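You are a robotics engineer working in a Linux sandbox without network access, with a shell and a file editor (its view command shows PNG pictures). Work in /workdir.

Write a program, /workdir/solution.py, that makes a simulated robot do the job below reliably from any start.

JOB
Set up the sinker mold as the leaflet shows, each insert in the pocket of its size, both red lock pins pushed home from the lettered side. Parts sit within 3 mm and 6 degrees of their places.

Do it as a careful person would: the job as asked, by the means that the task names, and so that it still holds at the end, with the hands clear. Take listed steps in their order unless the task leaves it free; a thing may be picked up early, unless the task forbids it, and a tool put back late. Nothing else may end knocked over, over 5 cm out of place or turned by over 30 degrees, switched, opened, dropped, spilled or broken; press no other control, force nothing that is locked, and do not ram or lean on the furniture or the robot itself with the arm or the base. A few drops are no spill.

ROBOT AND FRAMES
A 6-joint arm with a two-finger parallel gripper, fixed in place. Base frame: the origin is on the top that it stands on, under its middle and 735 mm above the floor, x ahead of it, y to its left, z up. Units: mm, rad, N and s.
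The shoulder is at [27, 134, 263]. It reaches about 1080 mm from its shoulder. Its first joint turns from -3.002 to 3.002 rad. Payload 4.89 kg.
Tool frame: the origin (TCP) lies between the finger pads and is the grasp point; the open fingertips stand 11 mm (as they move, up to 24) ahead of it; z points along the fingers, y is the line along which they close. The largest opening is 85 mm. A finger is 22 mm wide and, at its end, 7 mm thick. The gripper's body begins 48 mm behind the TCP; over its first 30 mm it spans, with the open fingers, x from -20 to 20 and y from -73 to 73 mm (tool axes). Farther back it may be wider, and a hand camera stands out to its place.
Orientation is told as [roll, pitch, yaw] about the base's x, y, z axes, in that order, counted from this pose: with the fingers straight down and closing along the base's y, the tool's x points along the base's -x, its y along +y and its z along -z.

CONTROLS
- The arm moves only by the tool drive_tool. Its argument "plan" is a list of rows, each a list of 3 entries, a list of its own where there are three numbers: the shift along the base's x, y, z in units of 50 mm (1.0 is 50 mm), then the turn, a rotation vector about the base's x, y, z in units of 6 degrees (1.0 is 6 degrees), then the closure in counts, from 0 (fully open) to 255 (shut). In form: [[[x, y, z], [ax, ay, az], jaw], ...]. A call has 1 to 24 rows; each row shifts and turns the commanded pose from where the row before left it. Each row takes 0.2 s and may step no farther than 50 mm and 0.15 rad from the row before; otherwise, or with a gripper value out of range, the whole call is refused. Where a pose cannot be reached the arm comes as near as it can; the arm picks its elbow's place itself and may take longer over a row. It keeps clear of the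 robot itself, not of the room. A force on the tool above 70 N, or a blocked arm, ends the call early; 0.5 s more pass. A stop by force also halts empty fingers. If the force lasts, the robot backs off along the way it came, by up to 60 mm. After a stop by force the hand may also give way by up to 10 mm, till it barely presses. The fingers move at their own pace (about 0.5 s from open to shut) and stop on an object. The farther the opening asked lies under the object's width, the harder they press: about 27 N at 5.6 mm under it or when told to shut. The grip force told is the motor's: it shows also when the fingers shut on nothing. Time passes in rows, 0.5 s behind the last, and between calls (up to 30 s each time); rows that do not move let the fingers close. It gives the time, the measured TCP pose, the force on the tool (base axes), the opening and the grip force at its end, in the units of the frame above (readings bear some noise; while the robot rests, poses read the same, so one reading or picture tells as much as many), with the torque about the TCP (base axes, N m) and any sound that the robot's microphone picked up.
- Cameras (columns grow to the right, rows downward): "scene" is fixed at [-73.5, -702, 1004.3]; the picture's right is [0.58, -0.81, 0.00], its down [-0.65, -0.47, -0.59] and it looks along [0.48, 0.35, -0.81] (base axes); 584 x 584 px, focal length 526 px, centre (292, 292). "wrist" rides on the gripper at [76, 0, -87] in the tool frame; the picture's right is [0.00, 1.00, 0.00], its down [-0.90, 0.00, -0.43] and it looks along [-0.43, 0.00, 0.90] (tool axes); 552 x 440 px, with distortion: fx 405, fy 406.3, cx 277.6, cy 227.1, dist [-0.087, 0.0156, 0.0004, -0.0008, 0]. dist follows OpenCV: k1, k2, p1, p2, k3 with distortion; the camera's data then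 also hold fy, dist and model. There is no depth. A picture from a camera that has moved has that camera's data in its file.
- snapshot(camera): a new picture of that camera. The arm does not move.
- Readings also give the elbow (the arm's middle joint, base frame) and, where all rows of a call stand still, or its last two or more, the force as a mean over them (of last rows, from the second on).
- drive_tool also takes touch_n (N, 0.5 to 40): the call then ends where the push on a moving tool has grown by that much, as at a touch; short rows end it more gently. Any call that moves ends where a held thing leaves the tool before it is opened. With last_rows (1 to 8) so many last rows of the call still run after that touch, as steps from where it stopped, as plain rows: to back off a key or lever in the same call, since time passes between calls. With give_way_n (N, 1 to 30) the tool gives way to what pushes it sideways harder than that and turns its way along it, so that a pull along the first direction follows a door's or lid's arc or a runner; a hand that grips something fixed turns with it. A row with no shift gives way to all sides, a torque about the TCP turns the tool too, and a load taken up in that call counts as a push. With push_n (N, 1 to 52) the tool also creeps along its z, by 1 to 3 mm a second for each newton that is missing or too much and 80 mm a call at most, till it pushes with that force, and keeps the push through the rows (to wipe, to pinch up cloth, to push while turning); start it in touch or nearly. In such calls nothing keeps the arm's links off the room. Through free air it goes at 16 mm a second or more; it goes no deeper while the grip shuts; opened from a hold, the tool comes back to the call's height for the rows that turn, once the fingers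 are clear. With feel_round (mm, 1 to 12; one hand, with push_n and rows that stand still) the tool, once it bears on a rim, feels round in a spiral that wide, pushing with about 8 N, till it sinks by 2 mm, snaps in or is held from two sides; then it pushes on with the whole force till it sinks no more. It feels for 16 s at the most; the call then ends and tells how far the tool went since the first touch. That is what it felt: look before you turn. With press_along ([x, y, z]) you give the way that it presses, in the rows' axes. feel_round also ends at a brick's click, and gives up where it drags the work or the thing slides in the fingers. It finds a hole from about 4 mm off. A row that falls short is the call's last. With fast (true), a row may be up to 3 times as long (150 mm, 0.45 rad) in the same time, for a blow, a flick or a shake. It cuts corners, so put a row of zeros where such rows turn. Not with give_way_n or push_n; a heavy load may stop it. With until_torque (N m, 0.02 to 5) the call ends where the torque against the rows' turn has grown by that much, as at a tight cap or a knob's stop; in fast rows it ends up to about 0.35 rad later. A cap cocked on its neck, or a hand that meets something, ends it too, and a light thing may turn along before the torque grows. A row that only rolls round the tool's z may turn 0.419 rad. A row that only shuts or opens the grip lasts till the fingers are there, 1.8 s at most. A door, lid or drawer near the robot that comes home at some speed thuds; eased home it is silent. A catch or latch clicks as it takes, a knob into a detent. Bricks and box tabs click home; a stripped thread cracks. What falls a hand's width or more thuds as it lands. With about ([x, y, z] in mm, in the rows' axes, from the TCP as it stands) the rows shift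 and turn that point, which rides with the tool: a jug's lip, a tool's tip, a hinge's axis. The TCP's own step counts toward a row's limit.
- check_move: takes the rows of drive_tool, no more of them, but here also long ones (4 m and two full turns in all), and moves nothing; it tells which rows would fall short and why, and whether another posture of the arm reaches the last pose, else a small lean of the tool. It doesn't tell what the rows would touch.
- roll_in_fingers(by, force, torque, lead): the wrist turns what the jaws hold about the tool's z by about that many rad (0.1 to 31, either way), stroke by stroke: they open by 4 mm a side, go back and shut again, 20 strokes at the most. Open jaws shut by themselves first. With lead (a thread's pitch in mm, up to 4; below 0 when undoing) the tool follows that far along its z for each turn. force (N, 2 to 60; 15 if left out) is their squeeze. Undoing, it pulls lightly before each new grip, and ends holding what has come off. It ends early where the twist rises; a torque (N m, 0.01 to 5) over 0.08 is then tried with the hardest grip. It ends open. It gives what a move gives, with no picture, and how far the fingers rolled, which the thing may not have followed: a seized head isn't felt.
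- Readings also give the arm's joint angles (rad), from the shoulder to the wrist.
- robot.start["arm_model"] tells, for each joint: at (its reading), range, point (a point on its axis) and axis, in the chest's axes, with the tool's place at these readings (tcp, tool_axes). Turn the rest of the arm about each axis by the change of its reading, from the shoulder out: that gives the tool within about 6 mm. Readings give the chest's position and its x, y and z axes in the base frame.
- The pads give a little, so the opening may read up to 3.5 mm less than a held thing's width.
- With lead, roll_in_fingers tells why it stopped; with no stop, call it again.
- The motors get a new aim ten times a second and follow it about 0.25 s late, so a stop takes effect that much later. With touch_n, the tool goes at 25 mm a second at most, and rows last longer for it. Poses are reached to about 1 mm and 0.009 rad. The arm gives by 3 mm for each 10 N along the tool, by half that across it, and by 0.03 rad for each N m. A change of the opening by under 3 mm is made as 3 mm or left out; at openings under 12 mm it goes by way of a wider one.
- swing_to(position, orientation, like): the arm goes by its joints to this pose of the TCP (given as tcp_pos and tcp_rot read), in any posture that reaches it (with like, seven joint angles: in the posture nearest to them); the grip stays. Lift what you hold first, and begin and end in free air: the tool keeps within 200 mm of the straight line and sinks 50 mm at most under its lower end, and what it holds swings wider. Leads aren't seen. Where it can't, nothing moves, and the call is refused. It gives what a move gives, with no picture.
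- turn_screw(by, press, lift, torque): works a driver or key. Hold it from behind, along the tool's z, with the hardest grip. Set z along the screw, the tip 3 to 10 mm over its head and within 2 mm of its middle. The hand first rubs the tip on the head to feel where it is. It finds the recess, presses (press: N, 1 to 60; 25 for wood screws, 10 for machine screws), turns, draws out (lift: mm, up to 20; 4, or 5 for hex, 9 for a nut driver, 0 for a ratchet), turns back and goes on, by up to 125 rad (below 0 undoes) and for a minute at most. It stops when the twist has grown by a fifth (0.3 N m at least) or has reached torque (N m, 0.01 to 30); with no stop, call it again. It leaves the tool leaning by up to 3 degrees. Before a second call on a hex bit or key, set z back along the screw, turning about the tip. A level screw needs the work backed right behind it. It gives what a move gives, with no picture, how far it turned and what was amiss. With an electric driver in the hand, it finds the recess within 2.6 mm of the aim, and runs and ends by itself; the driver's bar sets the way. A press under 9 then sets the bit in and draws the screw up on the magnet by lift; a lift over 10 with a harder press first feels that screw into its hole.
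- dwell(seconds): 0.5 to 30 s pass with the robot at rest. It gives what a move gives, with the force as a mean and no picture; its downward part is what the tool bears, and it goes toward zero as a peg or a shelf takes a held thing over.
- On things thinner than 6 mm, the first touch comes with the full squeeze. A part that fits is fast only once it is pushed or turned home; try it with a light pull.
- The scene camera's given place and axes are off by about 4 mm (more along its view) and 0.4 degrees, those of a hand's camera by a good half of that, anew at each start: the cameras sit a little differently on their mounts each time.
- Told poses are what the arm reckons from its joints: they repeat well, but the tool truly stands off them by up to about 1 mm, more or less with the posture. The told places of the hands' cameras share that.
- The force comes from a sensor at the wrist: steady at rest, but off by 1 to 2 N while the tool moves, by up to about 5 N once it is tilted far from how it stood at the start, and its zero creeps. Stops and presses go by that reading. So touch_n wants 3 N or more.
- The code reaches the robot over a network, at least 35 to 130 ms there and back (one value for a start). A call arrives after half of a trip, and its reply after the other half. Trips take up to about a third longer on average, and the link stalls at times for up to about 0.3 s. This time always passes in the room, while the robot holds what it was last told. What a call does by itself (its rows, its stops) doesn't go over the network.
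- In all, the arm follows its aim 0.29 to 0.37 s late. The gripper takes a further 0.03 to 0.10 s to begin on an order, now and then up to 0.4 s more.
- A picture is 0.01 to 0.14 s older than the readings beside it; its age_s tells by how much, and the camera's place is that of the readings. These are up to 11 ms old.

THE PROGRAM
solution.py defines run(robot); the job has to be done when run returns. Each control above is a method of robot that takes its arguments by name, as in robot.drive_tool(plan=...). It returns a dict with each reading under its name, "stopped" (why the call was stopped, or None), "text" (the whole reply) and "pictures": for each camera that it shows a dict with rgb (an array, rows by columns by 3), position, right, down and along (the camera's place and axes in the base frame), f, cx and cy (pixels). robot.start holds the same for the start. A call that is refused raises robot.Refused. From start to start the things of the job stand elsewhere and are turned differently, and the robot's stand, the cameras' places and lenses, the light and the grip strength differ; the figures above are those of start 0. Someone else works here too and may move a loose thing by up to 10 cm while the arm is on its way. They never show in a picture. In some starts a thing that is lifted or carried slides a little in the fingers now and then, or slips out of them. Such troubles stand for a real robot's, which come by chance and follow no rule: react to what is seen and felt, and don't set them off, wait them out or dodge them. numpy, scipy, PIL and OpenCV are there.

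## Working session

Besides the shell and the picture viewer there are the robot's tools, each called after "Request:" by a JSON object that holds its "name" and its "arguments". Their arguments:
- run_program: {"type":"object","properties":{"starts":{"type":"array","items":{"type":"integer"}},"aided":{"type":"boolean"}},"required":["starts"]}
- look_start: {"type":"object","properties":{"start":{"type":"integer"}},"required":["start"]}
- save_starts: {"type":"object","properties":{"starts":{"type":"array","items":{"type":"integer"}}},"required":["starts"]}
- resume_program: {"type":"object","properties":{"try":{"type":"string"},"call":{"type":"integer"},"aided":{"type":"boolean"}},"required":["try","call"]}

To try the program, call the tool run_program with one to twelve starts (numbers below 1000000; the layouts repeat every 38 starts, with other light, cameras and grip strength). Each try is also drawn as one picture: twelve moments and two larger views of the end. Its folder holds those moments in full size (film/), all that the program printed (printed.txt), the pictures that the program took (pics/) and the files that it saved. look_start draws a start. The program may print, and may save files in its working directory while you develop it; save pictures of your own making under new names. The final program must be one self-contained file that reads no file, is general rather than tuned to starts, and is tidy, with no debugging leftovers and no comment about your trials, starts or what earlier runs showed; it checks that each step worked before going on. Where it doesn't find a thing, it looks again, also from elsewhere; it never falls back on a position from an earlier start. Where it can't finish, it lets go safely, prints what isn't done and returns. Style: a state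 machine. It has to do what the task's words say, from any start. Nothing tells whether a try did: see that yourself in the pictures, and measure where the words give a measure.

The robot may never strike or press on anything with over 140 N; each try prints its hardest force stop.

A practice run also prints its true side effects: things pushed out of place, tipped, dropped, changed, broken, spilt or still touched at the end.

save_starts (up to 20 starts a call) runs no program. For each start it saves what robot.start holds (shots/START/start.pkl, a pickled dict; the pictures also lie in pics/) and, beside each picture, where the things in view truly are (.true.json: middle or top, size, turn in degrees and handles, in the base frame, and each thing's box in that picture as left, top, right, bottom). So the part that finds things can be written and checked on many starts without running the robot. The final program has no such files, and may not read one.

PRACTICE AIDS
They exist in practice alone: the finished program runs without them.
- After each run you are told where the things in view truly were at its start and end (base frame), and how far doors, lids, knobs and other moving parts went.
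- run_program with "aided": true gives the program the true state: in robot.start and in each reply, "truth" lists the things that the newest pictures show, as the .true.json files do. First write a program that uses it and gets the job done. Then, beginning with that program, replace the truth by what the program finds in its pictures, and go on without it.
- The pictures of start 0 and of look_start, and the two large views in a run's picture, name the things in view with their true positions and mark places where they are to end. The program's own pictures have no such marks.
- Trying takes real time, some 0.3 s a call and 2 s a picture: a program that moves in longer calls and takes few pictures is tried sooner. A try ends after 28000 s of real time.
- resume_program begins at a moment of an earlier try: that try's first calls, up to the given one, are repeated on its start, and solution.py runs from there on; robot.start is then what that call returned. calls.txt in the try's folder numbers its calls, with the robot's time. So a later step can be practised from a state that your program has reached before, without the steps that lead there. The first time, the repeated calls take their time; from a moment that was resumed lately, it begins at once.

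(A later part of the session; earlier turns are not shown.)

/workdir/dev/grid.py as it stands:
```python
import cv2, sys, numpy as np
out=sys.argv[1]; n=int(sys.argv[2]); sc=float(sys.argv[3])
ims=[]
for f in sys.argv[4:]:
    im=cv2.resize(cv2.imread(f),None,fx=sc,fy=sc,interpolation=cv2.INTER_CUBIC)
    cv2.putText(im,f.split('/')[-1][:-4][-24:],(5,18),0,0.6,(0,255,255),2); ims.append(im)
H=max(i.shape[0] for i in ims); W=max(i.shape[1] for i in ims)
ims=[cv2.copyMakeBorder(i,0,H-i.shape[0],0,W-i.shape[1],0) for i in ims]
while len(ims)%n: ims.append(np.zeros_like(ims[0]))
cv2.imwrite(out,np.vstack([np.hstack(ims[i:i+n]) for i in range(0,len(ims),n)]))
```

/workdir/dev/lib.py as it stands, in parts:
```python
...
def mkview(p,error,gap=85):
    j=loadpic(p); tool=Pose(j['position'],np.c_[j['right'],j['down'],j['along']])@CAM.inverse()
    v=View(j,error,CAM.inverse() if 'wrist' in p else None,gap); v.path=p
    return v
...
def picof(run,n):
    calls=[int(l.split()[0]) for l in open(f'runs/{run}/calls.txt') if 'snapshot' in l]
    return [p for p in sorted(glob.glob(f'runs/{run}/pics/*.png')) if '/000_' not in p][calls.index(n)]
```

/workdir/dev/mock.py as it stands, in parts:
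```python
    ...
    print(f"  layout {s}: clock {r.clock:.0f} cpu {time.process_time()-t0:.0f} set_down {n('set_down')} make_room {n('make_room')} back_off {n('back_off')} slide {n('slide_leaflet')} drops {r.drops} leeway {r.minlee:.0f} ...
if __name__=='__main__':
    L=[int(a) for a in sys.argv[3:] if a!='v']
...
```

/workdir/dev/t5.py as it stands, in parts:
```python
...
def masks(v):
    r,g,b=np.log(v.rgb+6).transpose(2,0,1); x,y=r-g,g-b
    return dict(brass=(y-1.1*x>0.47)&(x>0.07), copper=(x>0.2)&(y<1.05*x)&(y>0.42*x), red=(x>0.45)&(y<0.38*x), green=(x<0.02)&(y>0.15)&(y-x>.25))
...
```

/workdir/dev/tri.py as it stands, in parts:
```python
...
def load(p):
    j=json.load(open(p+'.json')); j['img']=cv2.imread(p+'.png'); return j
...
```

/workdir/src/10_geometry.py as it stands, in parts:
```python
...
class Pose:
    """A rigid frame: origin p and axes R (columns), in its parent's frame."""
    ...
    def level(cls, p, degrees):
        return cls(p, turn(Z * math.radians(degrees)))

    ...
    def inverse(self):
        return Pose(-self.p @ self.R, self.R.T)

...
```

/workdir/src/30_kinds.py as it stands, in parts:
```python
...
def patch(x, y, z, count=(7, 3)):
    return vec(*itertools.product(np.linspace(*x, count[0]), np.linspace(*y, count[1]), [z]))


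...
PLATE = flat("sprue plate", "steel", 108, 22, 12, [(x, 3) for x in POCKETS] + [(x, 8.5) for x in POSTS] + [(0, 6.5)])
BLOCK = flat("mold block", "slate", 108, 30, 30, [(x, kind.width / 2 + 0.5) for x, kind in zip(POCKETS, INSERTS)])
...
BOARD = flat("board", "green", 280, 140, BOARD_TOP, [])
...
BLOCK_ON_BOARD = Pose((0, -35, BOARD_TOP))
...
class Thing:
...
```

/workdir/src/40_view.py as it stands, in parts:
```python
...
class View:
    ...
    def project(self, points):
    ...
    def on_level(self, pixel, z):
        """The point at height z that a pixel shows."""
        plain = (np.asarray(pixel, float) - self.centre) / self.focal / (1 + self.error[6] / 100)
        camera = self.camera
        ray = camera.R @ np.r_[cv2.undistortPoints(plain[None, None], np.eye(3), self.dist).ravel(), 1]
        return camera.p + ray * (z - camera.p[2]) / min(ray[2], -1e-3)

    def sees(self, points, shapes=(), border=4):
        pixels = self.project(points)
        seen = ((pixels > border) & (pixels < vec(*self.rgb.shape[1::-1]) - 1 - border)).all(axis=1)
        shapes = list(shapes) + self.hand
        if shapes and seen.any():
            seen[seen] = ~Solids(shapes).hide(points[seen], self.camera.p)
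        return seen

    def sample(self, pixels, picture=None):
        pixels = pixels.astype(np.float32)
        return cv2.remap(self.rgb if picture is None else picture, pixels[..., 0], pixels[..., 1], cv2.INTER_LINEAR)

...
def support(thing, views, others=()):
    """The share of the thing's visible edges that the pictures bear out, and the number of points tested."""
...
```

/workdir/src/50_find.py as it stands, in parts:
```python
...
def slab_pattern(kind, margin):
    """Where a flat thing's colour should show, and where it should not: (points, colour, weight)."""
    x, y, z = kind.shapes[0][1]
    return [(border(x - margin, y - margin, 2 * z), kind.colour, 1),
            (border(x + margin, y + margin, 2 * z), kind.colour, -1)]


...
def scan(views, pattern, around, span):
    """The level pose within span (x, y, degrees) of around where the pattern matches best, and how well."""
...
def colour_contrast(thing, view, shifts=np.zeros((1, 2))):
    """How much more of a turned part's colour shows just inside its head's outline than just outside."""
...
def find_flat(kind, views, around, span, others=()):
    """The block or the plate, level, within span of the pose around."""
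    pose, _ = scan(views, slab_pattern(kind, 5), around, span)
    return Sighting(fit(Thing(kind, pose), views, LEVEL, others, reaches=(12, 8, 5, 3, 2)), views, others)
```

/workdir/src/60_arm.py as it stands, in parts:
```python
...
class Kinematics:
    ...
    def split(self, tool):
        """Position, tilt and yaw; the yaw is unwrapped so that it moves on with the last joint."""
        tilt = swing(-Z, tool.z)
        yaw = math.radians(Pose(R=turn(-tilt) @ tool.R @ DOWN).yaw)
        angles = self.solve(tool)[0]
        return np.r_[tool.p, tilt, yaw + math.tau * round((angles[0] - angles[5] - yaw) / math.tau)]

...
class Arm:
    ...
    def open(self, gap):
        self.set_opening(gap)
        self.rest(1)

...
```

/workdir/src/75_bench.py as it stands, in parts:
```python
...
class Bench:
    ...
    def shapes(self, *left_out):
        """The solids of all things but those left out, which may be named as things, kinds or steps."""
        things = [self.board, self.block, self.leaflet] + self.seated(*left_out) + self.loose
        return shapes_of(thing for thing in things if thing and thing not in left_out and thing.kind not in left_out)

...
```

```bash
cd /workdir; cat dev/pic.py; sed -n 1,45p runs/027_start1003/calls.txt | cut -c1-150; python - <<'E'
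import cv2,numpy as np
ims=[cv2.imread(f'runs/027_start1003/pics/{n}_wrist.png') for n in ('018','020','022','025','109','111')]
cv2.imwrite('view/a.png',np.vstack([np.hstack(ims[:3]),np.hstack(ims[3:])]))
E
```

```text
import sys; sys.path.insert(0,'dev')
from lib import picof; import os
os.system(f"python dev/grid.py view/a.png {sys.argv[1]} {sys.argv[2]} "+' '.join(picof(a.split(':')[0],int(n)) for a in sys.argv[3:] for n in a.split(':')[1].split(',')))
1 0.1 s snapshot
2 4.7 s drive_tool
3 4.8 s snapshot
4 10.5 s drive_tool
5 13.3 s drive_tool
6 14.6 s drive_tool
7 16.5 s drive_tool
8 17.8 s drive_tool
9 19.5 s drive_tool
10 21.4 s drive_tool
11 26.9 s drive_tool
12 27.0 s snapshot
13 32.3 s drive_tool
14 32.4 s snapshot
15 34.1 s drive_tool
16 34.2 s snapshot
17 36.0 s drive_tool
18 36.0 s snapshot
19 37.8 s drive_tool
20 37.9 s snapshot
21 41.4 s drive_tool
22 41.6 s snapshot
23 44.7 s drive_tool
24 44.8 s snapshot
25 47.9 s drive_tool
26 48.0 s snapshot
27 58.1 s drive_tool
28 58.2 s snapshot
29 60.0 s drive_tool
30 62.5 s drive_tool
31 63.6 s drive_tool
32 69.1 s drive_tool
33 70.4 s drive_tool
34 70.5 s snapshot
35 72.6 s drive_tool
36 74.3 s drive_tool
37 75.6 s drive_tool
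38 80.0 s drive_tool
39 81.1 s drive_tool
40 82.6 s drive_tool
41 82.7 s snapshot
42 85.3 s drive_tool
43 85.3 s snapshot
44 87.0 s drive_tool
45 89.5 s drive_tool
```

View /workdir/view/a.png

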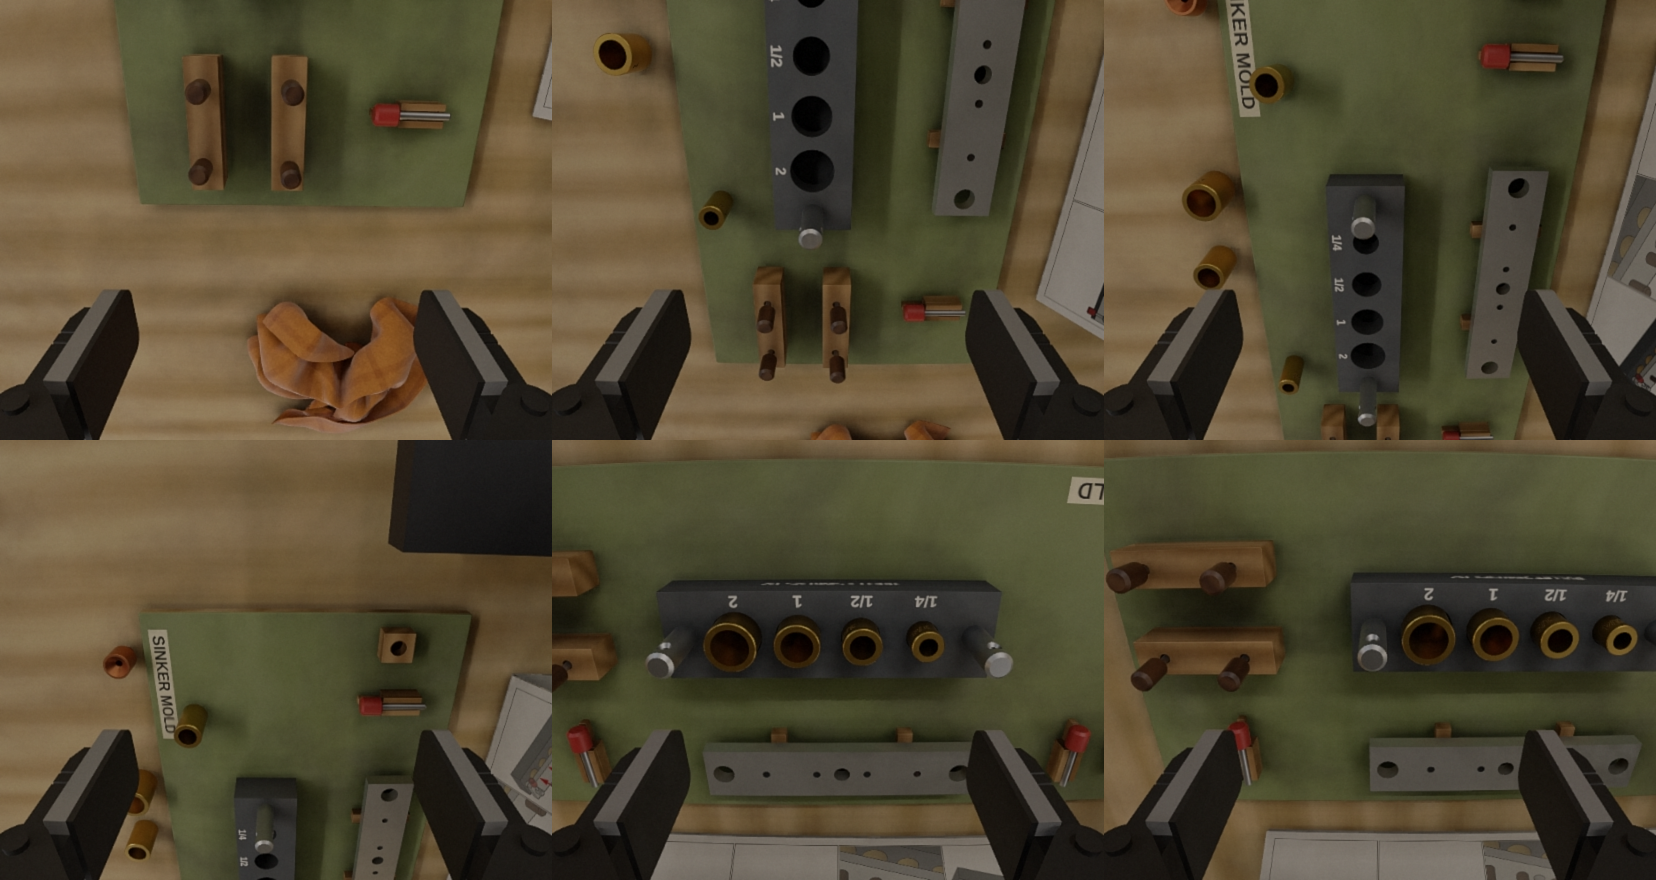

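```bash
cd /workdir; cat > dev/t35.py <<'E'
import sys; sys.path.insert(0,'dev')
from lib import *
board=Thing(BOARD,Pose((495,-262,0)))
err=np.zeros(7)
V=[mkview(f'runs/027_start1003/pics/{n}_wrist.png',err) for n in ('018','020','022','025','109','111')]
P=patch((485-80,485+80),(-177-15,-177+15),34,(9,2))
for v in V:
    s=v.sees(P)
    if s.any():
        px=v.project(P[s])[None]
        print(v.path[-13:], v.sample(px)[0].mean(0), {k:round(float(v.sample(px,m).mean()),2) for k,m in v.masks.items()})
for vs in (V[:4],V[4:5],V[5:]):
    centre=np.mean([v.on_level(v.centre,25) for v in vs],axis=0)
    for z in (22,12):
        pose,sc=scan(vs,slab_pattern(PLATE,5),Pose.level((*centre[:2],z),0),(220,220,90))
        f=find_flat(PLATE,vs,Pose.level((*centre[:2],z),0),(220,220,90))
        print(z,pose.p,round(pose.yaw),round(sc,2),'|',f.pose.p,round(f.score,2),support(f,vs),[round(colour_contrast(f,v)[0],2) for v in vs])
E
python dev/t35.py; ls shots | wc -l; ls shots | tr '\n' ' '; ls runs | sed 's/_start.*//' | uniq -c; for r in runs/02[2-6]*; do echo -n "$r:$(ls $r/pics 2>/dev/null | wc -l) "; done; nproc; free -g
```

```text
020_wrist.png [78.25 73.75 66.57] {'brass': 0.0, 'copper': 0.0, 'red': 0.0, 'green': 0.01, 'slate': 1.0, 'steel': 0.09, 'paper': 0.0}
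022_wrist.png [79.91 74.   65.08] {'brass': 0.0, 'copper': 0.0, 'red': 0.0, 'green': 0.05, 'slate': 1.0, 'steel': 0.11, 'paper': 0.0}
025_wrist.png [89.24 81.1  69.12] {'brass': 0.0, 'copper': 0.0, 'red': 0.0, 'green': 0.05, 'slate': 0.9, 'steel': 0.24, 'paper': 0.0}
109_wrist.png [77.76 73.16 65.82] {'brass': 0.0, 'copper': 0.0, 'red': 0.0, 'green': 0.01, 'slate': 1.0, 'steel': 0.08, 'paper': 0.0}
111_wrist.png [80.99 76.28 68.83] {'brass': 0.0, 'copper': 0.0, 'red': 0.0, 'green': 0.0, 'slate': 1.0, 'steel': 0.16, 'paper': 0.0}
22 [375.65 -70.07  22.  ] -1 0.57 | [372.5  -68.54  22.  ] 0.29 (np.float64(0.2903295115719154), 435) [np.float32(0.0), np.float32(0.0), np.float32(0.01), np.float32(0.47)]
12 [381.21 -62.84  12.  ] -1 0.58 | [377.52 -61.94  12.  ] 0.29 (np.float64(0.29310783131621676), 456) [np.float32(0.0), np.float32(0.0), np.float32(0.01), np.float32(0.45)]
22 [457.58 -82.95  22.  ] -2 0.46 | [455.25 -72.46  22.  ] 0.25 (np.float64(0.2528934888942203), 291) [np.float32(0.69)]
12 [453.42 -70.32  12.  ] -1 0.47 | [453.33 -60.74  12.  ] 0.3 (np.float64(0.30241329914500364), 302) [np.float32(0.69)]
22 [583.09 -85.94  22.  ] -2 0.52 | [584.11 -80.87  22.01] 0.1 (np.float64(0.1454994696357323), 477) [np.float32(0.18)]
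12 [587.17 -74.55  12.  ] -3 0.56 | [591.38 -74.62  11.99] 0.09 (np.float64(0.1922416803378105), 477) [np.float32(0.12)]
40
0 1 10 11 12 13 14 15 16 17 18 19 2 20 21 22 23 24 25 26 27 28 29 3 30 31 32 33 34 35 36 37 38 39 4 5 6 7 8 9       1 002
      1 004
      1 005
      1 006
      1 007
      1 008
      1 009
     12 010
      1 011
      1 012
      1 013
      1 014
      2 015
      8 016
      1 017
      4 018
     12 019
     11 020
      1 021
     12 022
      8 023
      1 024
      6 025
      1 026
     12 027
runs/022_start100:0 runs/022_start102:0 runs/022_start103:0 runs/022_start107:0 runs/022_start51:0 runs/022_start52:0 runs/022_start63:0 runs/022_start84:0 runs/022_start92:0 runs/022_start93:0 runs/022_start96:0 runs/022_start97:0 runs/023_start110:0 runs/023_start111:0 runs/023_start112:0 runs/023_start113:0 runs/023_start76:0 runs/023_start77:0 runs/023_start80:0 runs/023_start82:0 runs/024_start80:22 runs/025_start111:134 runs/025_start80:212 runs/025_start82:180 runs/025_start85:156 runs/025_start88:186 runs/025_start93:138 runs/026_start80:164 2
               total        used        free      shared  buff/cache   available
Mem:               3           0           3           0           0           3
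Swap:              0           0           0
```

Request:
{"name": "save_starts", "arguments": {"starts": [2001,2002,2003,2004,2005,2006,2007,2008,2009,2010,2011,2012,2013,2014,2015,2016,2017,2018,2019,2020]}}

```text
shots/2001: start.pkl, pics/000_scene.true.json, pics/000_wrist.true.json
shots/2002: start.pkl, pics/000_scene.true.json, pics/000_wrist.true.json
shots/2003: start.pkl, pics/000_scene.true.json, pics/000_wrist.true.json
shots/2004: start.pkl, pics/000_scene.true.json, pics/000_wrist.true.json
shots/2005: start.pkl, pics/000_scene.true.json, pics/000_wrist.true.json
shots/2006: start.pkl, pics/000_scene.true.json, pics/000_wrist.true.json
shots/2007: start.pkl, pics/000_scene.true.json, pics/000_wrist.true.json
shots/2008: start.pkl, pics/000_scene.true.json, pics/000_wrist.true.json
shots/2009: start.pkl, pics/000_scene.true.json, pics/000_wrist.true.json
shots/2010: start.pkl, pics/000_scene.true.json, pics/000_wrist.true.json
shots/2011: start.pkl, pics/000_scene.true.json, pics/000_wrist.true.json
shots/2012: start.pkl, pics/000_scene.true.json, pics/000_wrist.true.json
shots/2013: start.pkl, pics/000_scene.true.json, pics/000_wrist.true.json
shots/2014: start.pkl, pics/000_scene.true.json, pics/000_wrist.true.json
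shots/2015: start.pkl, pics/000_scene.true.json, pics/000_wrist.true.json
shots/2016: start.pkl, pics/000_scene.true.json, pics/000_wrist.true.json
shots/2017: start.pkl, pics/000_scene.true.json, pics/000_wrist.true.json
shots/2018: start.pkl, pics/000_scene.true.json, pics/000_wrist.true.json
shots/2019: start.pkl, pics/000_scene.true.json, pics/000_wrist.true.json
shots/2020: start.pkl, pics/000_scene.true.json, pics/000_wrist.true.json
```

```bash
cd /workdir; ls shots/0 shots/0/pics; cat shots/0/pics/*scene.true.json | head -c 1500; python - <<'E'
import cv2,numpy as np,glob
ims=[cv2.resize(cv2.imread(glob.glob(f'shots/{s}/pics/*wrist.png')[0]),None,fx=.36,fy=.36,interpolation=cv2.INTER_AREA) for s in range(40)]
cv2.imwrite('view/a.png',np.vstack([np.hstack(ims[i:i+8]) for i in range(0,40,8)]))
E
```

```text
shots/0:
pics
start.pkl

shots/0/pics:
000_scene.json
000_scene.png
000_scene.true.json
000_wrist.json
000_wrist.png
000_wrist.true.json
{"time_s": 0.0, "things": [{"name": "quarter ounce insert", "centre": [78.0, -406.0, 18.0], "size": [20.0, 20.0, 36.0], "yaw": 25.0, "tilt": 0, "foot_top_z": [0.0, 36.0], "box": [206, 466, 219, 483]}, {"name": "half ounce insert", "centre": [333.0, -416.0, 30.0], "size": [24.0, 24.0, 36.0], "yaw": 63.0, "tilt": 0, "foot_top_z": [12.0, 48.0], "box": [292, 365, 303, 383]}, {"name": "one ounce insert", "centre": [94.0, -358.0, 18.0], "size": [28.0, 28.0, 36.0], "yaw": 2.0, "tilt": 0, "foot_top_z": [0.0, 36.0], "box": [191, 442, 208, 463]}, {"name": "two ounce insert", "centre": [231.0, -473.0, 18.0], "size": [32.0, 32.0, 36.0], "yaw": -90.0, "tilt": 0, "foot_top_z": [0.0, 36.0], "box": [282, 419, 299, 441]}, {"name": "sprue plate", "centre": [385.0, -227.0, 28.0], "size": [216.0, 44.0, 12.0], "yaw": 0.0, "tilt": 0, "foot_top_z":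 [22.0, 34.0], "box": [202, 276, 279, 353]}, {"name": "lock pin", "centre": [195.0, -235.0, 27.0], "size": [16.0, 58.0, 16.0], "yaw": 0.0, "tilt": 0, "foot_top_z": [19.0, 35.0], "box": [176, 369, 199, 387]}, {"name": "lock pin", "centre": [595.0, -235.0, 27.0], "size": [16.0, 58.0, 16.0], "yaw": 0.0, "tilt": 0, "foot_top_z": [19.0, 35.0], "box": [289, 250, 311, 264]}, {"name": "core pin", "centre": [575.0, -386.0, 45.0], "size": [14.0, 14.0, 58.0], "yaw": 0.0, "tilt": 2, "foot_top_z": [16.0, 74.0], "box": [346, 276, 353, 288]}, {"name": "core pin", "centre": [629.0, -387.0, 45.0], "size": [14.0, 14.0, 58.0], "yaw": 0.0, "tilt": 2, "foot_top_z": [16.0, 74.
```

View /workdir/view/a.png

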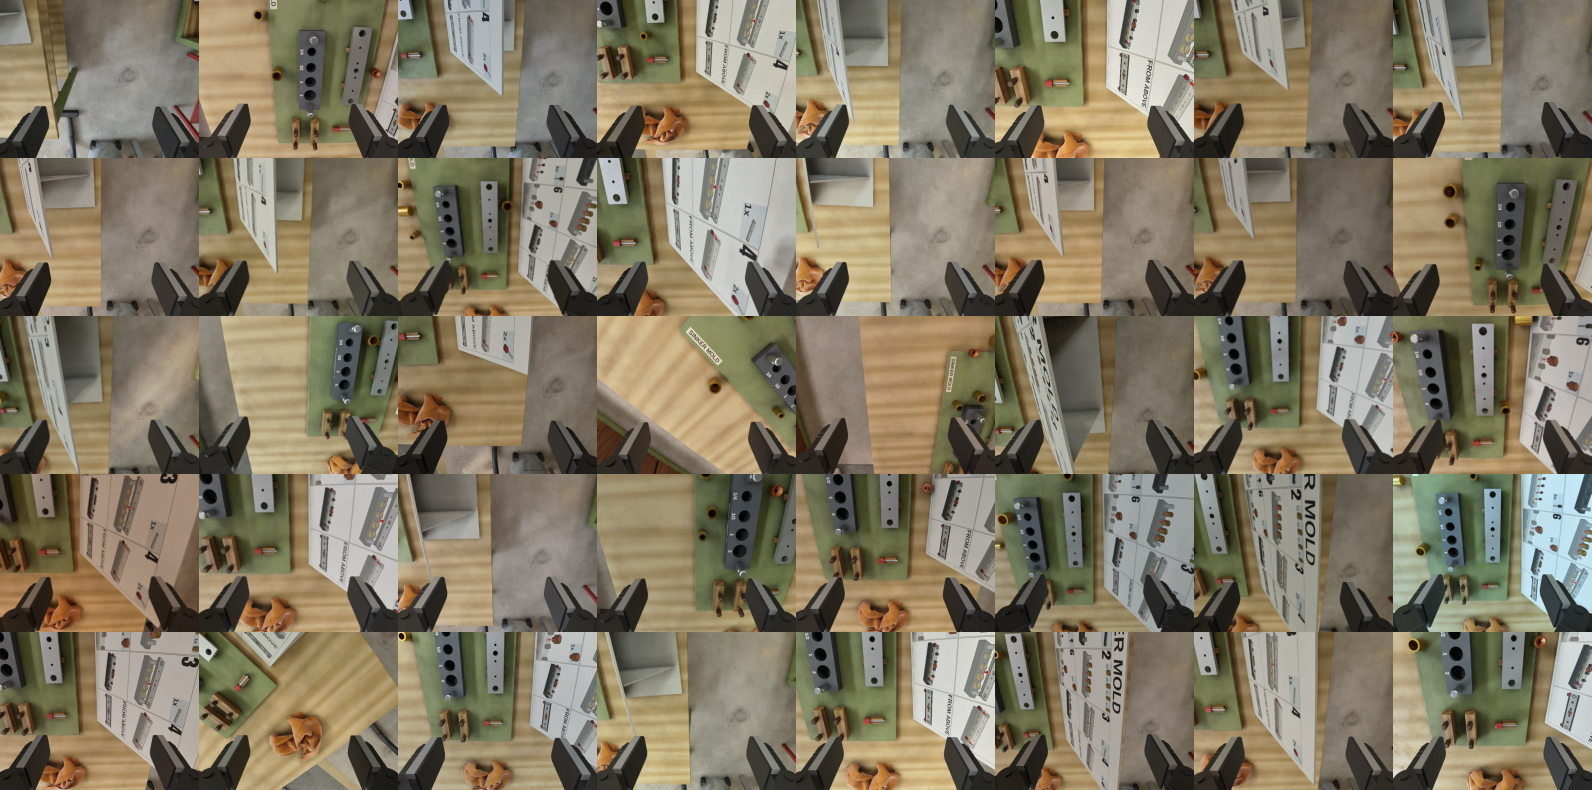

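Request:
{"name": "save_starts", "arguments": {"starts": [2021,2022,2023,2024,2025,2026,2027,2028,2029,2030,2031,2032,2033,2034,2035,2036,2037,2038,2039,2040]}}

```text
shots/2021: start.pkl, pics/000_scene.true.json, pics/000_wrist.true.json
shots/2022: start.pkl, pics/000_scene.true.json, pics/000_wrist.true.json
shots/2023: start.pkl, pics/000_scene.true.json, pics/000_wrist.true.json
shots/2024: start.pkl, pics/000_scene.true.json, pics/000_wrist.true.json
shots/2025: start.pkl, pics/000_scene.true.json, pics/000_wrist.true.json
shots/2026: start.pkl, pics/000_scene.true.json, pics/000_wrist.true.json
shots/2027: start.pkl, pics/000_scene.true.json, pics/000_wrist.true.json
shots/2028: start.pkl, pics/000_scene.true.json, pics/000_wrist.true.json
shots/2029: start.pkl, pics/000_scene.true.json, pics/000_wrist.true.json
shots/2030: start.pkl, pics/000_scene.true.json, pics/000_wrist.true.json
shots/2031: start.pkl, pics/000_scene.true.json, pics/000_wrist.true.json
shots/2032: start.pkl, pics/000_scene.true.json, pics/000_wrist.true.json
shots/2033: start.pkl, pics/000_scene.true.json, pics/000_wrist.true.json
shots/2034: start.pkl, pics/000_scene.true.json, pics/000_wrist.true.json
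shots/2035: start.pkl, pics/000_scene.true.json, pics/000_wrist.true.json
shots/2036: start.pkl, pics/000_scene.true.json, pics/000_wrist.true.json
shots/2037: start.pkl, pics/000_scene.true.json, pics/000_wrist.true.json
shots/2038: start.pkl, pics/000_scene.true.json, pics/000_wrist.true.json
shots/2039: start.pkl, pics/000_scene.true.json, pics/000_wrist.true.json
shots/2040: start.pkl, pics/000_scene.true.json, pics/000_wrist.true.json
```

Request:
{"name": "save_starts", "arguments": {"starts": [2041,2042,2043,2044,2045,2046,2047,2048,2049,2050,2051,2052,2053,2054,2055,2056,2057,2058,2059,2060]}}

```text
shots/2041: start.pkl, pics/000_scene.true.json, pics/000_wrist.true.json
shots/2042: start.pkl, pics/000_scene.true.json, pics/000_wrist.true.json
shots/2043: start.pkl, pics/000_scene.true.json, pics/000_wrist.true.json
shots/2044: start.pkl, pics/000_scene.true.json, pics/000_wrist.true.json
shots/2045: start.pkl, pics/000_scene.true.json, pics/000_wrist.true.json
shots/2046: start.pkl, pics/000_scene.true.json, pics/000_wrist.true.json
shots/2047: start.pkl, pics/000_scene.true.json, pics/000_wrist.true.json
shots/2048: start.pkl, pics/000_scene.true.json, pics/000_wrist.true.json
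shots/2049: start.pkl, pics/000_scene.true.json, pics/000_wrist.true.json
shots/2050: start.pkl, pics/000_scene.true.json, pics/000_wrist.true.json
shots/2051: start.pkl, pics/000_scene.true.json, pics/000_wrist.true.json
shots/2052: start.pkl, pics/000_scene.true.json, pics/000_wrist.true.json
shots/2053: start.pkl, pics/000_scene.true.json, pics/000_wrist.true.json
shots/2054: start.pkl, pics/000_scene.true.json, pics/000_wrist.true.json
shots/2055: start.pkl, pics/000_scene.true.json, pics/000_wrist.true.json
shots/2056: start.pkl, pics/000_scene.true.json, pics/000_wrist.true.json
shots/2057: start.pkl, pics/000_scene.true.json, pics/000_wrist.true.json
shots/2058: start.pkl, pics/000_scene.true.json, pics/000_wrist.true.json
shots/2059: start.pkl, pics/000_scene.true.json, pics/000_wrist.true.json
shots/2060: start.pkl, pics/000_scene.true.json, pics/000_wrist.true.json
```

```bash
cd /workdir; python - <<'E'
import json
for s in (1,19):
    j=json.load(open(f'shots/{s}/pics/000_scene.true.json'))
    for t in j['things']: print(t['name'],t['centre'],t['size'],t['yaw'])
E
ls dev
```

```text
quarter ounce insert [314.0, -327.0, 30.0] [20.0, 20.0, 36.0] -87.0
half ounce insert [353.0, -469.0, 18.0] [24.0, 24.0, 36.0] -47.0
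one ounce insert [496.0, -433.0, 30.0] [28.0, 28.0, 36.0] 142.0
two ounce insert [186.0, -436.0, 18.0] [32.0, 32.0, 36.0] 66.0
sprue plate [485.0, -227.0, 28.0] [216.0, 44.0, 12.0] 0.0
lock pin [295.0, -235.0, 27.0] [16.0, 58.0, 16.0] 0.0
lock pin [695.0, -235.0, 27.0] [16.0, 58.0, 16.0] 0.0
core pin [675.0, -386.0, 45.0] [14.0, 14.0, 58.0] 0.0
core pin [729.0, -387.0, 45.0] [14.0, 14.0, 58.0] 0.0
core pin [675.0, -326.0, 45.0] [14.0, 14.0, 58.0] 0.0
core pin [730.0, -326.0, 45.0] [14.0, 14.0, 58.0] 0.0
pouring cup [491.0, -173.0, 27.0] [23.0, 22.0, 30.0] 57.0
mold block [495.0, -347.0, 50.0] [216.0, 60.0, 76.0] 0.0
mold parts board [495.0, -312.0, 21.0] [560.0, 280.0, 42.0] 0.0
mold leaflet [489.0, -25.0, 133.0] [420.0, 193.0, 265.0] 0.0
quarter ounce insert [610.0, 103.0, 30.0] [20.0, 20.0, 36.0] 163.0
half ounce insert [295.0, -10.0, 30.0] [24.0, 24.0, 36.0] 156.0
one ounce insert [368.0, -20.0, 30.0] [28.0, 28.0, 36.0] -70.0
two ounce insert [535.0, -81.0, 18.0] [32.0, 32.0, 36.0] 168.0
sprue plate [433.0, 183.0, 28.0] [216.0, 44.0, 12.0] 45.0
lock pin [304.0, 43.0, 27.0] [16.0, 58.0, 16.0] 45.0
lock pin [586.0, 326.0, 27.0] [16.0, 58.0, 16.0] 45.0
core pin [680.0, 205.0, 45.0] [14.0, 14.0, 58.0] 45.0
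core pin [719.0, 242.0, 45.0] [14.0, 14.0, 58.0] 45.0
core pin [637.0, 247.0, 45.0] [14.0, 14.0, 58.0] 45.0
core pin [676.0, 286.0, 45.0] [14.0, 14.0, 58.0] 45.0
pouring cup [310.0, -133.0, 11.0] [23.0, 22.0, 30.0] 141.0
mold block [525.0, 105.0, 50.0] [216.0, 60.0, 76.0] 45.0
mold parts board [500.0, 130.0, 21.0] [560.0, 280.0, 42.0] 45.0
a.txt
arm_v0.py
b.txt
ba0.py
build.py
c.txt
catches.py
core0.py
devdrop.py
devhead.py
e1.py
e2.py
e3.py
e4.py
e5.py
e6.py
ed.py
exp_base.py
exp_reach.py
exp_twist.py
grid.py
lib.py
log.sh
mock.py
mock0.txt
mock2.txt
mont.py
old
pic.py
sum.sh
t1.py
t10.py
t11.py
t12.py
t13.py
t14.py
t15.py
t16.py
t17.py
t2.py
t20.py
t21.py
t22.py
t23.py
t24.py
t25.py
t26.py
t3.py
t30.py
t31.py
t32.py
t33.py
t34.py
t35.py
t4.py
t5.py
t6.py
t7.py
t8.py
t9.py
tab.py
tri.py
zoom.py
```

```bash
cd /workdir; cat > dev/t36.py <<'E'
import sys; sys.path.insert(0,'dev')
from lib import *
rows=[]
for d in sorted(glob.glob('shots/*'),key=lambda s:int(s.split('/')[1])):
    T={}
    for cam in ('scene','wrist'):
        for t in json.load(open(f'{d}/pics/000_{cam}.true.json'))['things']: T[t['name']]=t
    if 'mold parts board' not in T: continue
    b=T['mold parts board']; B=Pose.level((*b['centre'][:2],0),b['yaw'])
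    board=Thing(BOARD,B); block=Thing(BLOCK,B@BLOCK_ON_BOARD); plate=Thing(PLATE,B@Pose((-10,85,22)))
    l=T.get('mold leaflet'); 
    for cam in ('scene','wrist'):
        v=mkview(f'{d}/pics/000_{cam}.png',np.zeros(7))
        sh=board.shapes[1:]+block.shapes+plate.shapes
        def col(P,sh,least=8):
            s=v.sees(P,sh)
            if s.sum()<least: return np.full(3,np.nan)
            return np.median(v.sample(v.project(P[s])[None])[0],axis=0)
        g=col(B(patch((-265,265),(-125,125),12,(40,20))),sh,30)
        p=col(plate.pose(patch((-100,100),(-14,14),12,(20,2))),[])
        k=col(block.pose(patch((-100,100),(-24,24),30,(20,2))),[])
        rows.append((int(d.split('/')[1]),cam=='wrist',*g,*p,*k))
R=np.array(rows,float); np.save('dev/cols.npy',R)
def wy(c):
    L=np.log(c+6); return np.c_[L[:,0]-L[:,1],L[:,1]-L[:,2],c[:,1]]
for w in (0,1):
    r=R[R[:,1]==w]; G,P,K=wy(r[:,2:5]),wy(r[:,5:8]),wy(r[:,8:11])
    print('wrist' if w else 'scene',len(r))
    for n,A in (('green',G),('plate',P),('block',K)):
        print(n,np.isfinite(A[:,0]).sum()); print(np.nanpercentile(A,[0,5,25,50,75,95,100],axis=0).T)
    for n,A in (('plate-green',P),('block-green',K)):
        D=np.c_[A[:,:2]-G[:,:2],A[:,2]/G[:,2]]; print(n); print(np.nanpercentile(D,[0,5,25,50,75,95,100],axis=0).T)
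    print('plate/block',np.nanpercentile(P[:,2]/K[:,2],[0,5,25,50,75,95,100]))
    for i,n in enumerate(('warm','yellow','light')):
        o=[j for j in np.argsort(G[:,i]) if np.isfinite(G[j,i])]; print(n,'low',r[o[:5],0].astype(int),'high',r[o[-5:],0].astype(int))
E
python dev/t36.py
```

```text
scene 53
green 53
[[ -0.13  -0.09  -0.05  -0.04  -0.02   0.02   0.06]
 [  0.28   0.31   0.35   0.38   0.4    0.42   0.45]
 [ 93.23  96.47 100.62 106.41 114.7  130.6  139.92]]
plate 53
[[ -0.09  -0.05  -0.01   0.01   0.02   0.05   0.08]
 [ -0.02   0.     0.03   0.06   0.11   0.18   0.4 ]
 [ 83.45  96.71 107.57 118.46 133.36 169.85 190.78]]
block 53
[[ -0.12  -0.09  -0.05  -0.03  -0.01   0.02   0.04]
 [ -0.08  -0.05  -0.02  -0.     0.02   0.08   0.25]
 [ 62.69  64.36  74.54  81.23  88.33 104.26 111.6 ]]
plate-green
[[-0.04  0.    0.03  0.04  0.05  0.07  0.07]
 [-0.38 -0.36 -0.34 -0.31 -0.29 -0.18  0.02]
 [ 0.76  0.84  1.    1.12  1.24  1.48  1.55]]
block-green
[[-0.04 -0.02 -0.    0.01  0.02  0.02  0.03]
 [-0.42 -0.41 -0.39 -0.38 -0.35 -0.3  -0.14]
 [ 0.52  0.59  0.71  0.77  0.81  0.86  0.88]]
plate/block [1.04 1.27 1.43 1.49 1.61 1.8  2.  ]
warm low [2051   17 2017 2005 2057] high [2014 2019 2055    3 2011]
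yellow low [   1   17 2024 2037 2043] high [  23 2056   30 2006 2009]
light low [  24 2009 2058 2003   22] high [2021   19 2028 2014 2038]
wrist 53
green 53
[[ -0.21  -0.12  -0.07  -0.05  -0.02  -0.01   0.12]
 [  0.29   0.34   0.36   0.38   0.4    0.43   0.5 ]
 [ 77.69  86.09  96.13 103.23 116.31 133.13 145.73]]
plate 51
[[ -0.17  -0.08  -0.03  -0.01   0.01   0.05   0.13]
 [ -0.06  -0.03  -0.01   0.01   0.03   0.07   0.09]
 [ 97.83 106.58 124.31 144.37 155.31 188.88 204.67]]
block 45
[[ -0.22  -0.09  -0.06  -0.03  -0.02   0.     0.04]
 [ -0.11  -0.06  -0.04  -0.03  -0.01   0.02   0.07]
 [ 62.65  73.54  85.67  93.01 101.32 114.09 131.15]]
plate-green
[[-0.01  0.01  0.03  0.04  0.05  0.07  0.07]
 [-0.41 -0.41 -0.38 -0.36 -0.35 -0.33 -0.32]
 [ 0.96  1.04  1.2   1.32  1.52  1.75  2.01]]
block-green
[[-0.02 -0.01  0.01  0.01  0.02  0.03  0.03]
 [-0.44 -0.43 -0.41 -0.4  -0.39 -0.38 -0.32]
 [ 0.65  0.75  0.82  0.87  0.93  0.99  1.11]]
plate/block [1.24 1.33 1.39 1.45 1.54 1.68 1.89]
warm low [  31 2051 2044 2010 2058] high [2056    1   32 2009   24]
yellow low [  31 2002 2024   29   34] high [2055 2030 2006 2009   24]
light low [2013   24 2010 2056 2016] high [   5   19 2043 2014 2049]
```

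```bash
cd /workdir; cat > dev/t37.py <<'E'
import sys; sys.path.insert(0,'dev')
from lib import *
def truth(s):
    T={}
    for d in glob.glob('shots/*'):
        if int(d.split('/')[1])%38==s%38:
            for cam in ('scene','wrist'):
                for t in json.load(open(f'{d}/pics/000_{cam}.true.json'))['things']: T.setdefault(t['name'],t)
    return T
def wy(c):
    L=np.log(c+6); return np.c_[L[:,0]-L[:,1],L[:,1]-L[:,2],c[:,1]]
if __name__=='__main__':
  for d in sorted(glob.glob('runs/027*')):
    s=int(d.split('start')[1]); T=truth(s); b=T['mold block']
    B=Pose.level((*b['centre'][:2],12),b['yaw'])@BLOCK_ON_BOARD.inverse()
    board=Thing(BOARD,B); block=Thing(BLOCK,B@BLOCK_ON_BOARD); plate=Thing(PLATE,B@Pose((-10,85,22)))
    sh=board.shapes[1:]+block.shapes+plate.shapes; C=[];N=[]
    for p in sorted(glob.glob(d+'/pics/*.png')):
        v=mkview(p,np.zeros(7)); P=B(patch((-265,265),(-125,125),12,(40,20))); k=v.sees(P,sh)
        if k.sum()<30: continue
        c=np.median(v.sample(v.project(P[k])[None])[0],axis=0)
        if 'scene' in p: S=c
        else: C.append(c); N.append(k.sum())
    A=wy(np.array(C)); print(s,'scene',wy(S[None])[0],'wrist',*np.percentile(A,[0,10,50,90,100],axis=0).T,np.percentile(N,[0,10,50,100]))
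E
python dev/t37.py; python - <<'E'
import numpy as np
R=np.load('/workdir/dev/cols.npy'); a,b=R[R[:,1]==0],R[R[:,1]==1]
def wy(c):
    L=np.log(c+6); return np.c_[L[:,0]-L[:,1],L[:,1]-L[:,2],c[:,1]]
A,B=wy(a[:,2:5]),wy(b[:,2:5]); print([round(np.corrcoef(A[:,i],B[:,i])[0,1],2) for i in range(3)])
E
```

```text
1001 scene [-0.02  0.4  85.89] wrist [-0.05 -0.04 -0.02 -0.    0.07] [0.1  0.37 0.41 0.46 0.54] [ 69.17  80.01  95.32 112.46 134.79] [ 47.   78.5 175.5 470. ]
1002 scene [ -0.04   0.38 102.92] wrist [-0.11 -0.1  -0.09 -0.06 -0.04] [0.15 0.31 0.35 0.41 0.46] [ 75.14  82.21  98.34 109.15 116.38] [ 45.   88.2 193.  467. ]
1003 scene [-0.02  0.39 99.22] wrist [-0.03 -0.02 -0.01  0.    0.05] [0.37 0.41 0.44 0.45 0.47] [59.23 63.67 70.55 82.43 90.98] [ 30.   54.2 145.  462. ]
1004 scene [ -0.08   0.36 128.75] wrist [-0.07 -0.06 -0.05 -0.02  0.03] [0.07 0.37 0.4  0.45 0.49] [ 87.04  93.26 104.25 118.16 141.47] [ 41.   84.1 184.  461. ]
1005 scene [ -0.05   0.4  105.75] wrist [-0.09 -0.08 -0.06 -0.03  0.1 ] [0.19 0.33 0.38 0.42 0.44] [ 61.48  74.72  99.55 115.   131.  ] [ 33.  64. 181. 466.]
[np.float64(0.43), np.float64(0.46), np.float64(0.41)]Traceback (most recent call last):
  File "/workdir/dev/t37.py", line 14, in <module>
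    s=int(d.split('start')[1]); T=truth(s); b=T['mold block']
                                              ~^^^^^^^^^^^^^^
KeyError: 'mold block'
```

```bash
cd /workdir; cp -r src dev/old/src027; cat dev/ed.py; cat dev/devhead.py; cat dev/mock.py | head -120
```

```text
def sub(f,a,b,n=1):
    f='/workdir/src/'+f if '/' not in f else f
    s=open(f).read(); assert s.count(a)>=1,(f,a); assert n==0 or s.count(a)==n,(f,a,s.count(a)); open(f,'w').write(s.replace(a,b))
def cut(f,start,end,new):
    """replace from start up to (not including) end"""
    f='/workdir/src/'+f
    s=open(f).read(); i=s.index(start); j=s.index(end,i) if end else len(s); open(f,'w').write(s[:i]+new+s[j:])


# ---- DEV logging
import traceback, time
np.set_printoptions(precision=2, suppress=True, linewidth=200)
_D = dict(clock=0, truth=[], n=0, tool=None)
_NAME = {"1/4 oz insert": "quarter", "1/2 oz insert": "half", "1 oz insert": "one ounce", "2 oz insert": "two ounce", "leaflet": "leaflet", "board": "board"}
def dev(*a):
    def f(x):
        if isinstance(x, (float, np.floating)): return f"{x:.2f}"
        if isinstance(x, tuple): return "(" + " ".join(f(y) for y in x) + ")"
        return str(x)
    if _D.get("file"): print(f"{_D['clock']:.0f}#{_D['n']}", *map(f, a), file=_D["file"], flush=True)
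    else: print(f"{_D['clock']:.0f}#{_D['n']}", *map(f, a))
def dev_trace(): dev("BLOCKED", " < ".join(f"{f.name}:{f.lineno}" for f in traceback.extract_tb(__import__("sys").exc_info()[2])[::-1]), __import__("sys").exc_info()[1])
def _truth(thing):
    ts = [t for t in _D["truth"] if _NAME.get(thing.kind.name, thing.kind.name) in t["name"]]
    if not ts: return ""
    t = min(ts, key=lambda t: np.linalg.norm(thing.middle - t["centre"]))
    return f"T{(thing.middle - t['centre']).round(1)} t{t['tilt']}"
def dev_seen(tag, things, *more):
    for t in things:
        if t: dev(" ", tag, t.kind.name, t.middle.round(1), f"tilt {t.tilt:.0f} yaw {t.pose.yaw:.1f}", float(t.score), _truth(t), *more)
def dev_load(best, share, held, view, first):
    if best: dev("  load", share, first, view.tool.R.T @ (best.pose.p - held.p), np.degrees(view.tool.R.T @ swing(held.z, best.pose.z)), _truth(best))
def dev_look(job): job.look()
class _Spy:
    def __init__(s, robot): s.r = robot; s.start = robot.start; s.Refused = robot.Refused
    def drive_tool(s, **k):
        _D["n"] += 1; r = s.r.drive_tool(**k); _D["clock"] = r["clock"]
        if r["clock"] > 900: raise SystemExit("too long")
        if r["stopped"] and "as much as was asked" not in r["stopped"]: dev("STOP", r["stopped"][:200])
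        if "heard" in r["text"] or "sound" in r["text"]: dev("SOUND", [l for l in r["text"].split("\n") if "heard" in l or "sound" in l])
        return r
    def snapshot(s, **k):
        _D["n"] += 1; r = s.r.snapshot(**k); _D["truth"] = r.get("truth", [])
        return r
_run = run
def run(robot):
    _D["file"] = open("log.txt", "w"); _run(_Spy(robot)); dev("end; cpu", time.process_time())
"""Dry run: kinematic robot, perception by truth.  usage: mock.py seed dropchance layouts..."""
import sys,pickle; sys.path.insert(0,'dev')
from lib import *
import lib
NAME={'quarter ounce insert':INSERTS[0],'half ounce insert':INSERTS[1],'one ounce insert':INSERTS[2],'two ounce insert':INSERTS[3],'pouring cup':CUP}
TRUE=os.environ.get('RANDOM_HEAD') is None
def world(s,rng):
    T={}
    for c in('scene','wrist'):
        for t in json.load(open(f'shots/{s}/pics/000_{c}.true.json'))['things']: T[t['name']]=t
    pl=T['sprue plate']; B=Pose.level([*pl['centre'][:2],0],pl['yaw'])@Pose((10,-85,0))
    W=dict(board=Thing(BOARD,B),block=Thing(BLOCK,B@BLOCK_ON_BOARD)); lf=T.get('mold leaflet')
    W['leaflet']=Thing(LEAFLET,Pose.level([*lf['centre'][:2],0],lf['yaw'])@Pose((0,-96.5,0)) if lf else B@Pose((0,188,0)))
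    parts=[Thing(PLATE,B@Pose((-10,85,22)))]+[Thing(k,B@p) for k in PINS for p in HOLDERS[k]]
    for n,k in NAME.items():
        t=T.get(n,dict(centre=[183,-139,12],tilt=90,yaw=0))
        ax=Z if t['tilt']<20 else -Z if t['tilt']>140 else heading(t['yaw']+rng.choice([90,-90]) if TRUE else rng.uniform(0,360))
        if n not in T: ax=Y
        parts.append(Thing(k,Pose.along(vec(*t['centre'])-ax*k.length/2,ax)))
    W['parts']=parts; return W
class Fake:
    class Refused(Exception): pass
    def __init__(r,s,rng,drop):
        r.start=pickle.load(open(f'shots/{s}/start.pkl','rb')); r.W=world(s,rng); r.rng=rng; r.drop=drop
        r.tool=Pose(r.start['tcp_pos'],Rotation.from_euler('xyz',r.start['tcp_rot']).as_matrix()@DOWN); r.gap=85; r.held=None; r.clock=0; r.calls=0; r.drops=0; r.minlee=99
    def drive_tool(r,plan,**k):
        stopped=None; r.calls+=1; assert 1<=len(plan)<=24
        for sh,ro,jaw in plan:
            assert np.linalg.norm(sh)<=1.0001 and np.linalg.norm(ro)*math.radians(6)<=0.1501,(sh,ro)
            r.tool=r.tool.nudged(np.r_[vec(*sh)*50,vec(*ro)*math.radians(6)]); want=85.2-jaw/3; r.clock+=.2
            if r.held:
                r.held[0].pose=r.tool@r.held[1].pose
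                if want>r.held[1].width: r.settle(r.held[0]); r.held=None
                elif r.rng.random()<r.drop and r.held[0].kind not in (LEAFLET,PLATE) and r.tool.p[2]>110:
                    r.fall(r.held[0]); r.held=None; stopped='left'; r.gap=0; r.drops+=1; break
            elif want<1 and r.gap>2:
                P=r.W['parts']+[r.W['leaflet']]; c=r.tool(Z*12)
                t=min(P,key=lambda t:Solids(t.shapes).distance(c[None])[0])
                if Solids(t.shapes).distance(c[None])[0]<6:
                    r.held=(t,Load.gripped(t,r.tool)) if t.kind is not LEAFLET else (t,type('L',(),dict(pose=r.tool.inverse()@t.pose,width=3)))
            r.gap=r.held[1].width-.5 if r.held else want
            j=r.job.arm.joints; a,b=j.solve(r.tool); h=hand_balls(round(r.gap,1)); r.minlee=min(r.minlee,j.leeway(a,np.vstack([np.c_[r.tool(h[:,:3]),h[:,3]],b])))
        r.clock+=.6; pass
        return dict(tcp_pos=r.tool.p,tcp_rot=Rotation.from_matrix(r.tool.R@DOWN).as_euler('xyz'),finger_gap=r.gap,ft_force=[0,0,0],stopped=stopped,text='')
    def settle(r,t):
        if t.kind is LEAFLET: return
        B=r.W['block'].pose
        for st in leaflet_steps():
            if st.kind is t.kind and np.linalg.norm((B@st.seat)(t.kind.middle)-t.middle)<8: t.pose=B@st.seat; return
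        t.pose=t.pose+Z*((22 if t.kind is PLATE else 12)-t.pose(t.kind.points)[:,2].min())
    def fall(r,t):
        others=Solids(shapes_of([r.W['block'],r.W['leaflet']]+[p for p in r.W['parts'] if p is not t])+r.W['board'].shapes[1:])
        for i in range(500):
            c=np.r_[t.middle[:2]+r.rng.normal(0,50,2),0]; z=Solids(r.W['board'].shapes[:1]).height(c); ax=heading(r.rng.uniform(0,360))
            pose=Pose.along(c+Z*(z+t.kind.width/2)-ax*head_of(t.kind)[0][2],ax); P=pose(t.kind.points)
            if others.distance(P).min()>0 and Solids(r.W['board'].shapes[:1]).distance(P).min()>-.5: t.pose=pose; return
class MJob(Job):
    def look(s,goal=None):
        if goal: s.go(goal)
        return type("V",(),dict(camera=Pose(R=DOWN)))
    def find_board(s):
        W=s.robot.W; s.board=W['board']; s.leaflet=Thing(LEAFLET,W['leaflet'].pose); return s.measure_leaflet
    def free_parts(s):
        B=s.block.pose
        return [t for t in s.robot.W['parts'] if not any(st.kind is t.kind and np.linalg.norm((B@st.seat)(t.kind.middle)-t.middle)<1 for st in leaflet_steps())]
    def take_stock(s,views,kinds,least=0,aslant=0): s.loose=[t for t in s.loose if t.kind not in kinds]+[Thing(t.kind,t.pose) for t in s.free_parts() if t.kind in kinds]
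    def recognise(s,t,views): return t
    def measure_load(s,v): return True
    def track_mold(s,b,v): return True
    def standing_out(s,st,v): return 0 if any(st.kind is t.kind and np.linalg.norm((s.block.pose@st.seat)(t.kind.middle)-t.middle)<1 for t in s.robot.W['parts']) else None
def one(s,seed,drop,verbose):
    r=Fake(s,np.random.default_rng(seed*100+s),drop); W=r.W; log=[]
    G=lib.__dict__
    G['dev']=(lambda *a: (log.append(a), verbose and print(f'{r.clock:.0f}',*a)))
    G['scan']=lambda v,p,a,sp:(W['leaflet'].pose,3); G['fit']=lambda t,*a,**k:t; G['support']=lambda *a:(1,100); G['find_flat']=lambda *a:W['block']
    j=MJob(r); r.job=j; t0=time.process_time(); j.run()
    if j.todo and j.target: print('   stuck on',j.target.kind.name,'board',W['board'].pose.p,W['board'].pose.yaw,'local',W['board'].pose.local(j.target.middle),W['board'].pose.R.T@j.target.pose.z)
    n=lambda w:sum(a[:2]==('--',w) for a in log)
    print(f"  layout {s}: clock {r.clock:.0f} cpu {time.process_time()-t0:.0f} set_down {n('set_down')} make_room {n('make_room')} back_off {n('back_off')} slide {n('slide_leaflet')} drops {r.drops} leeway {r.minlee:.0f}",flush=True)
if __name__=='__main__':
    L=[int(a) for a in sys.argv[3:] if a!='v']
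    for s in L or range(38): one(s,int(sys.argv[1]),float(sys.argv[2]),'v' in sys.argv)
```

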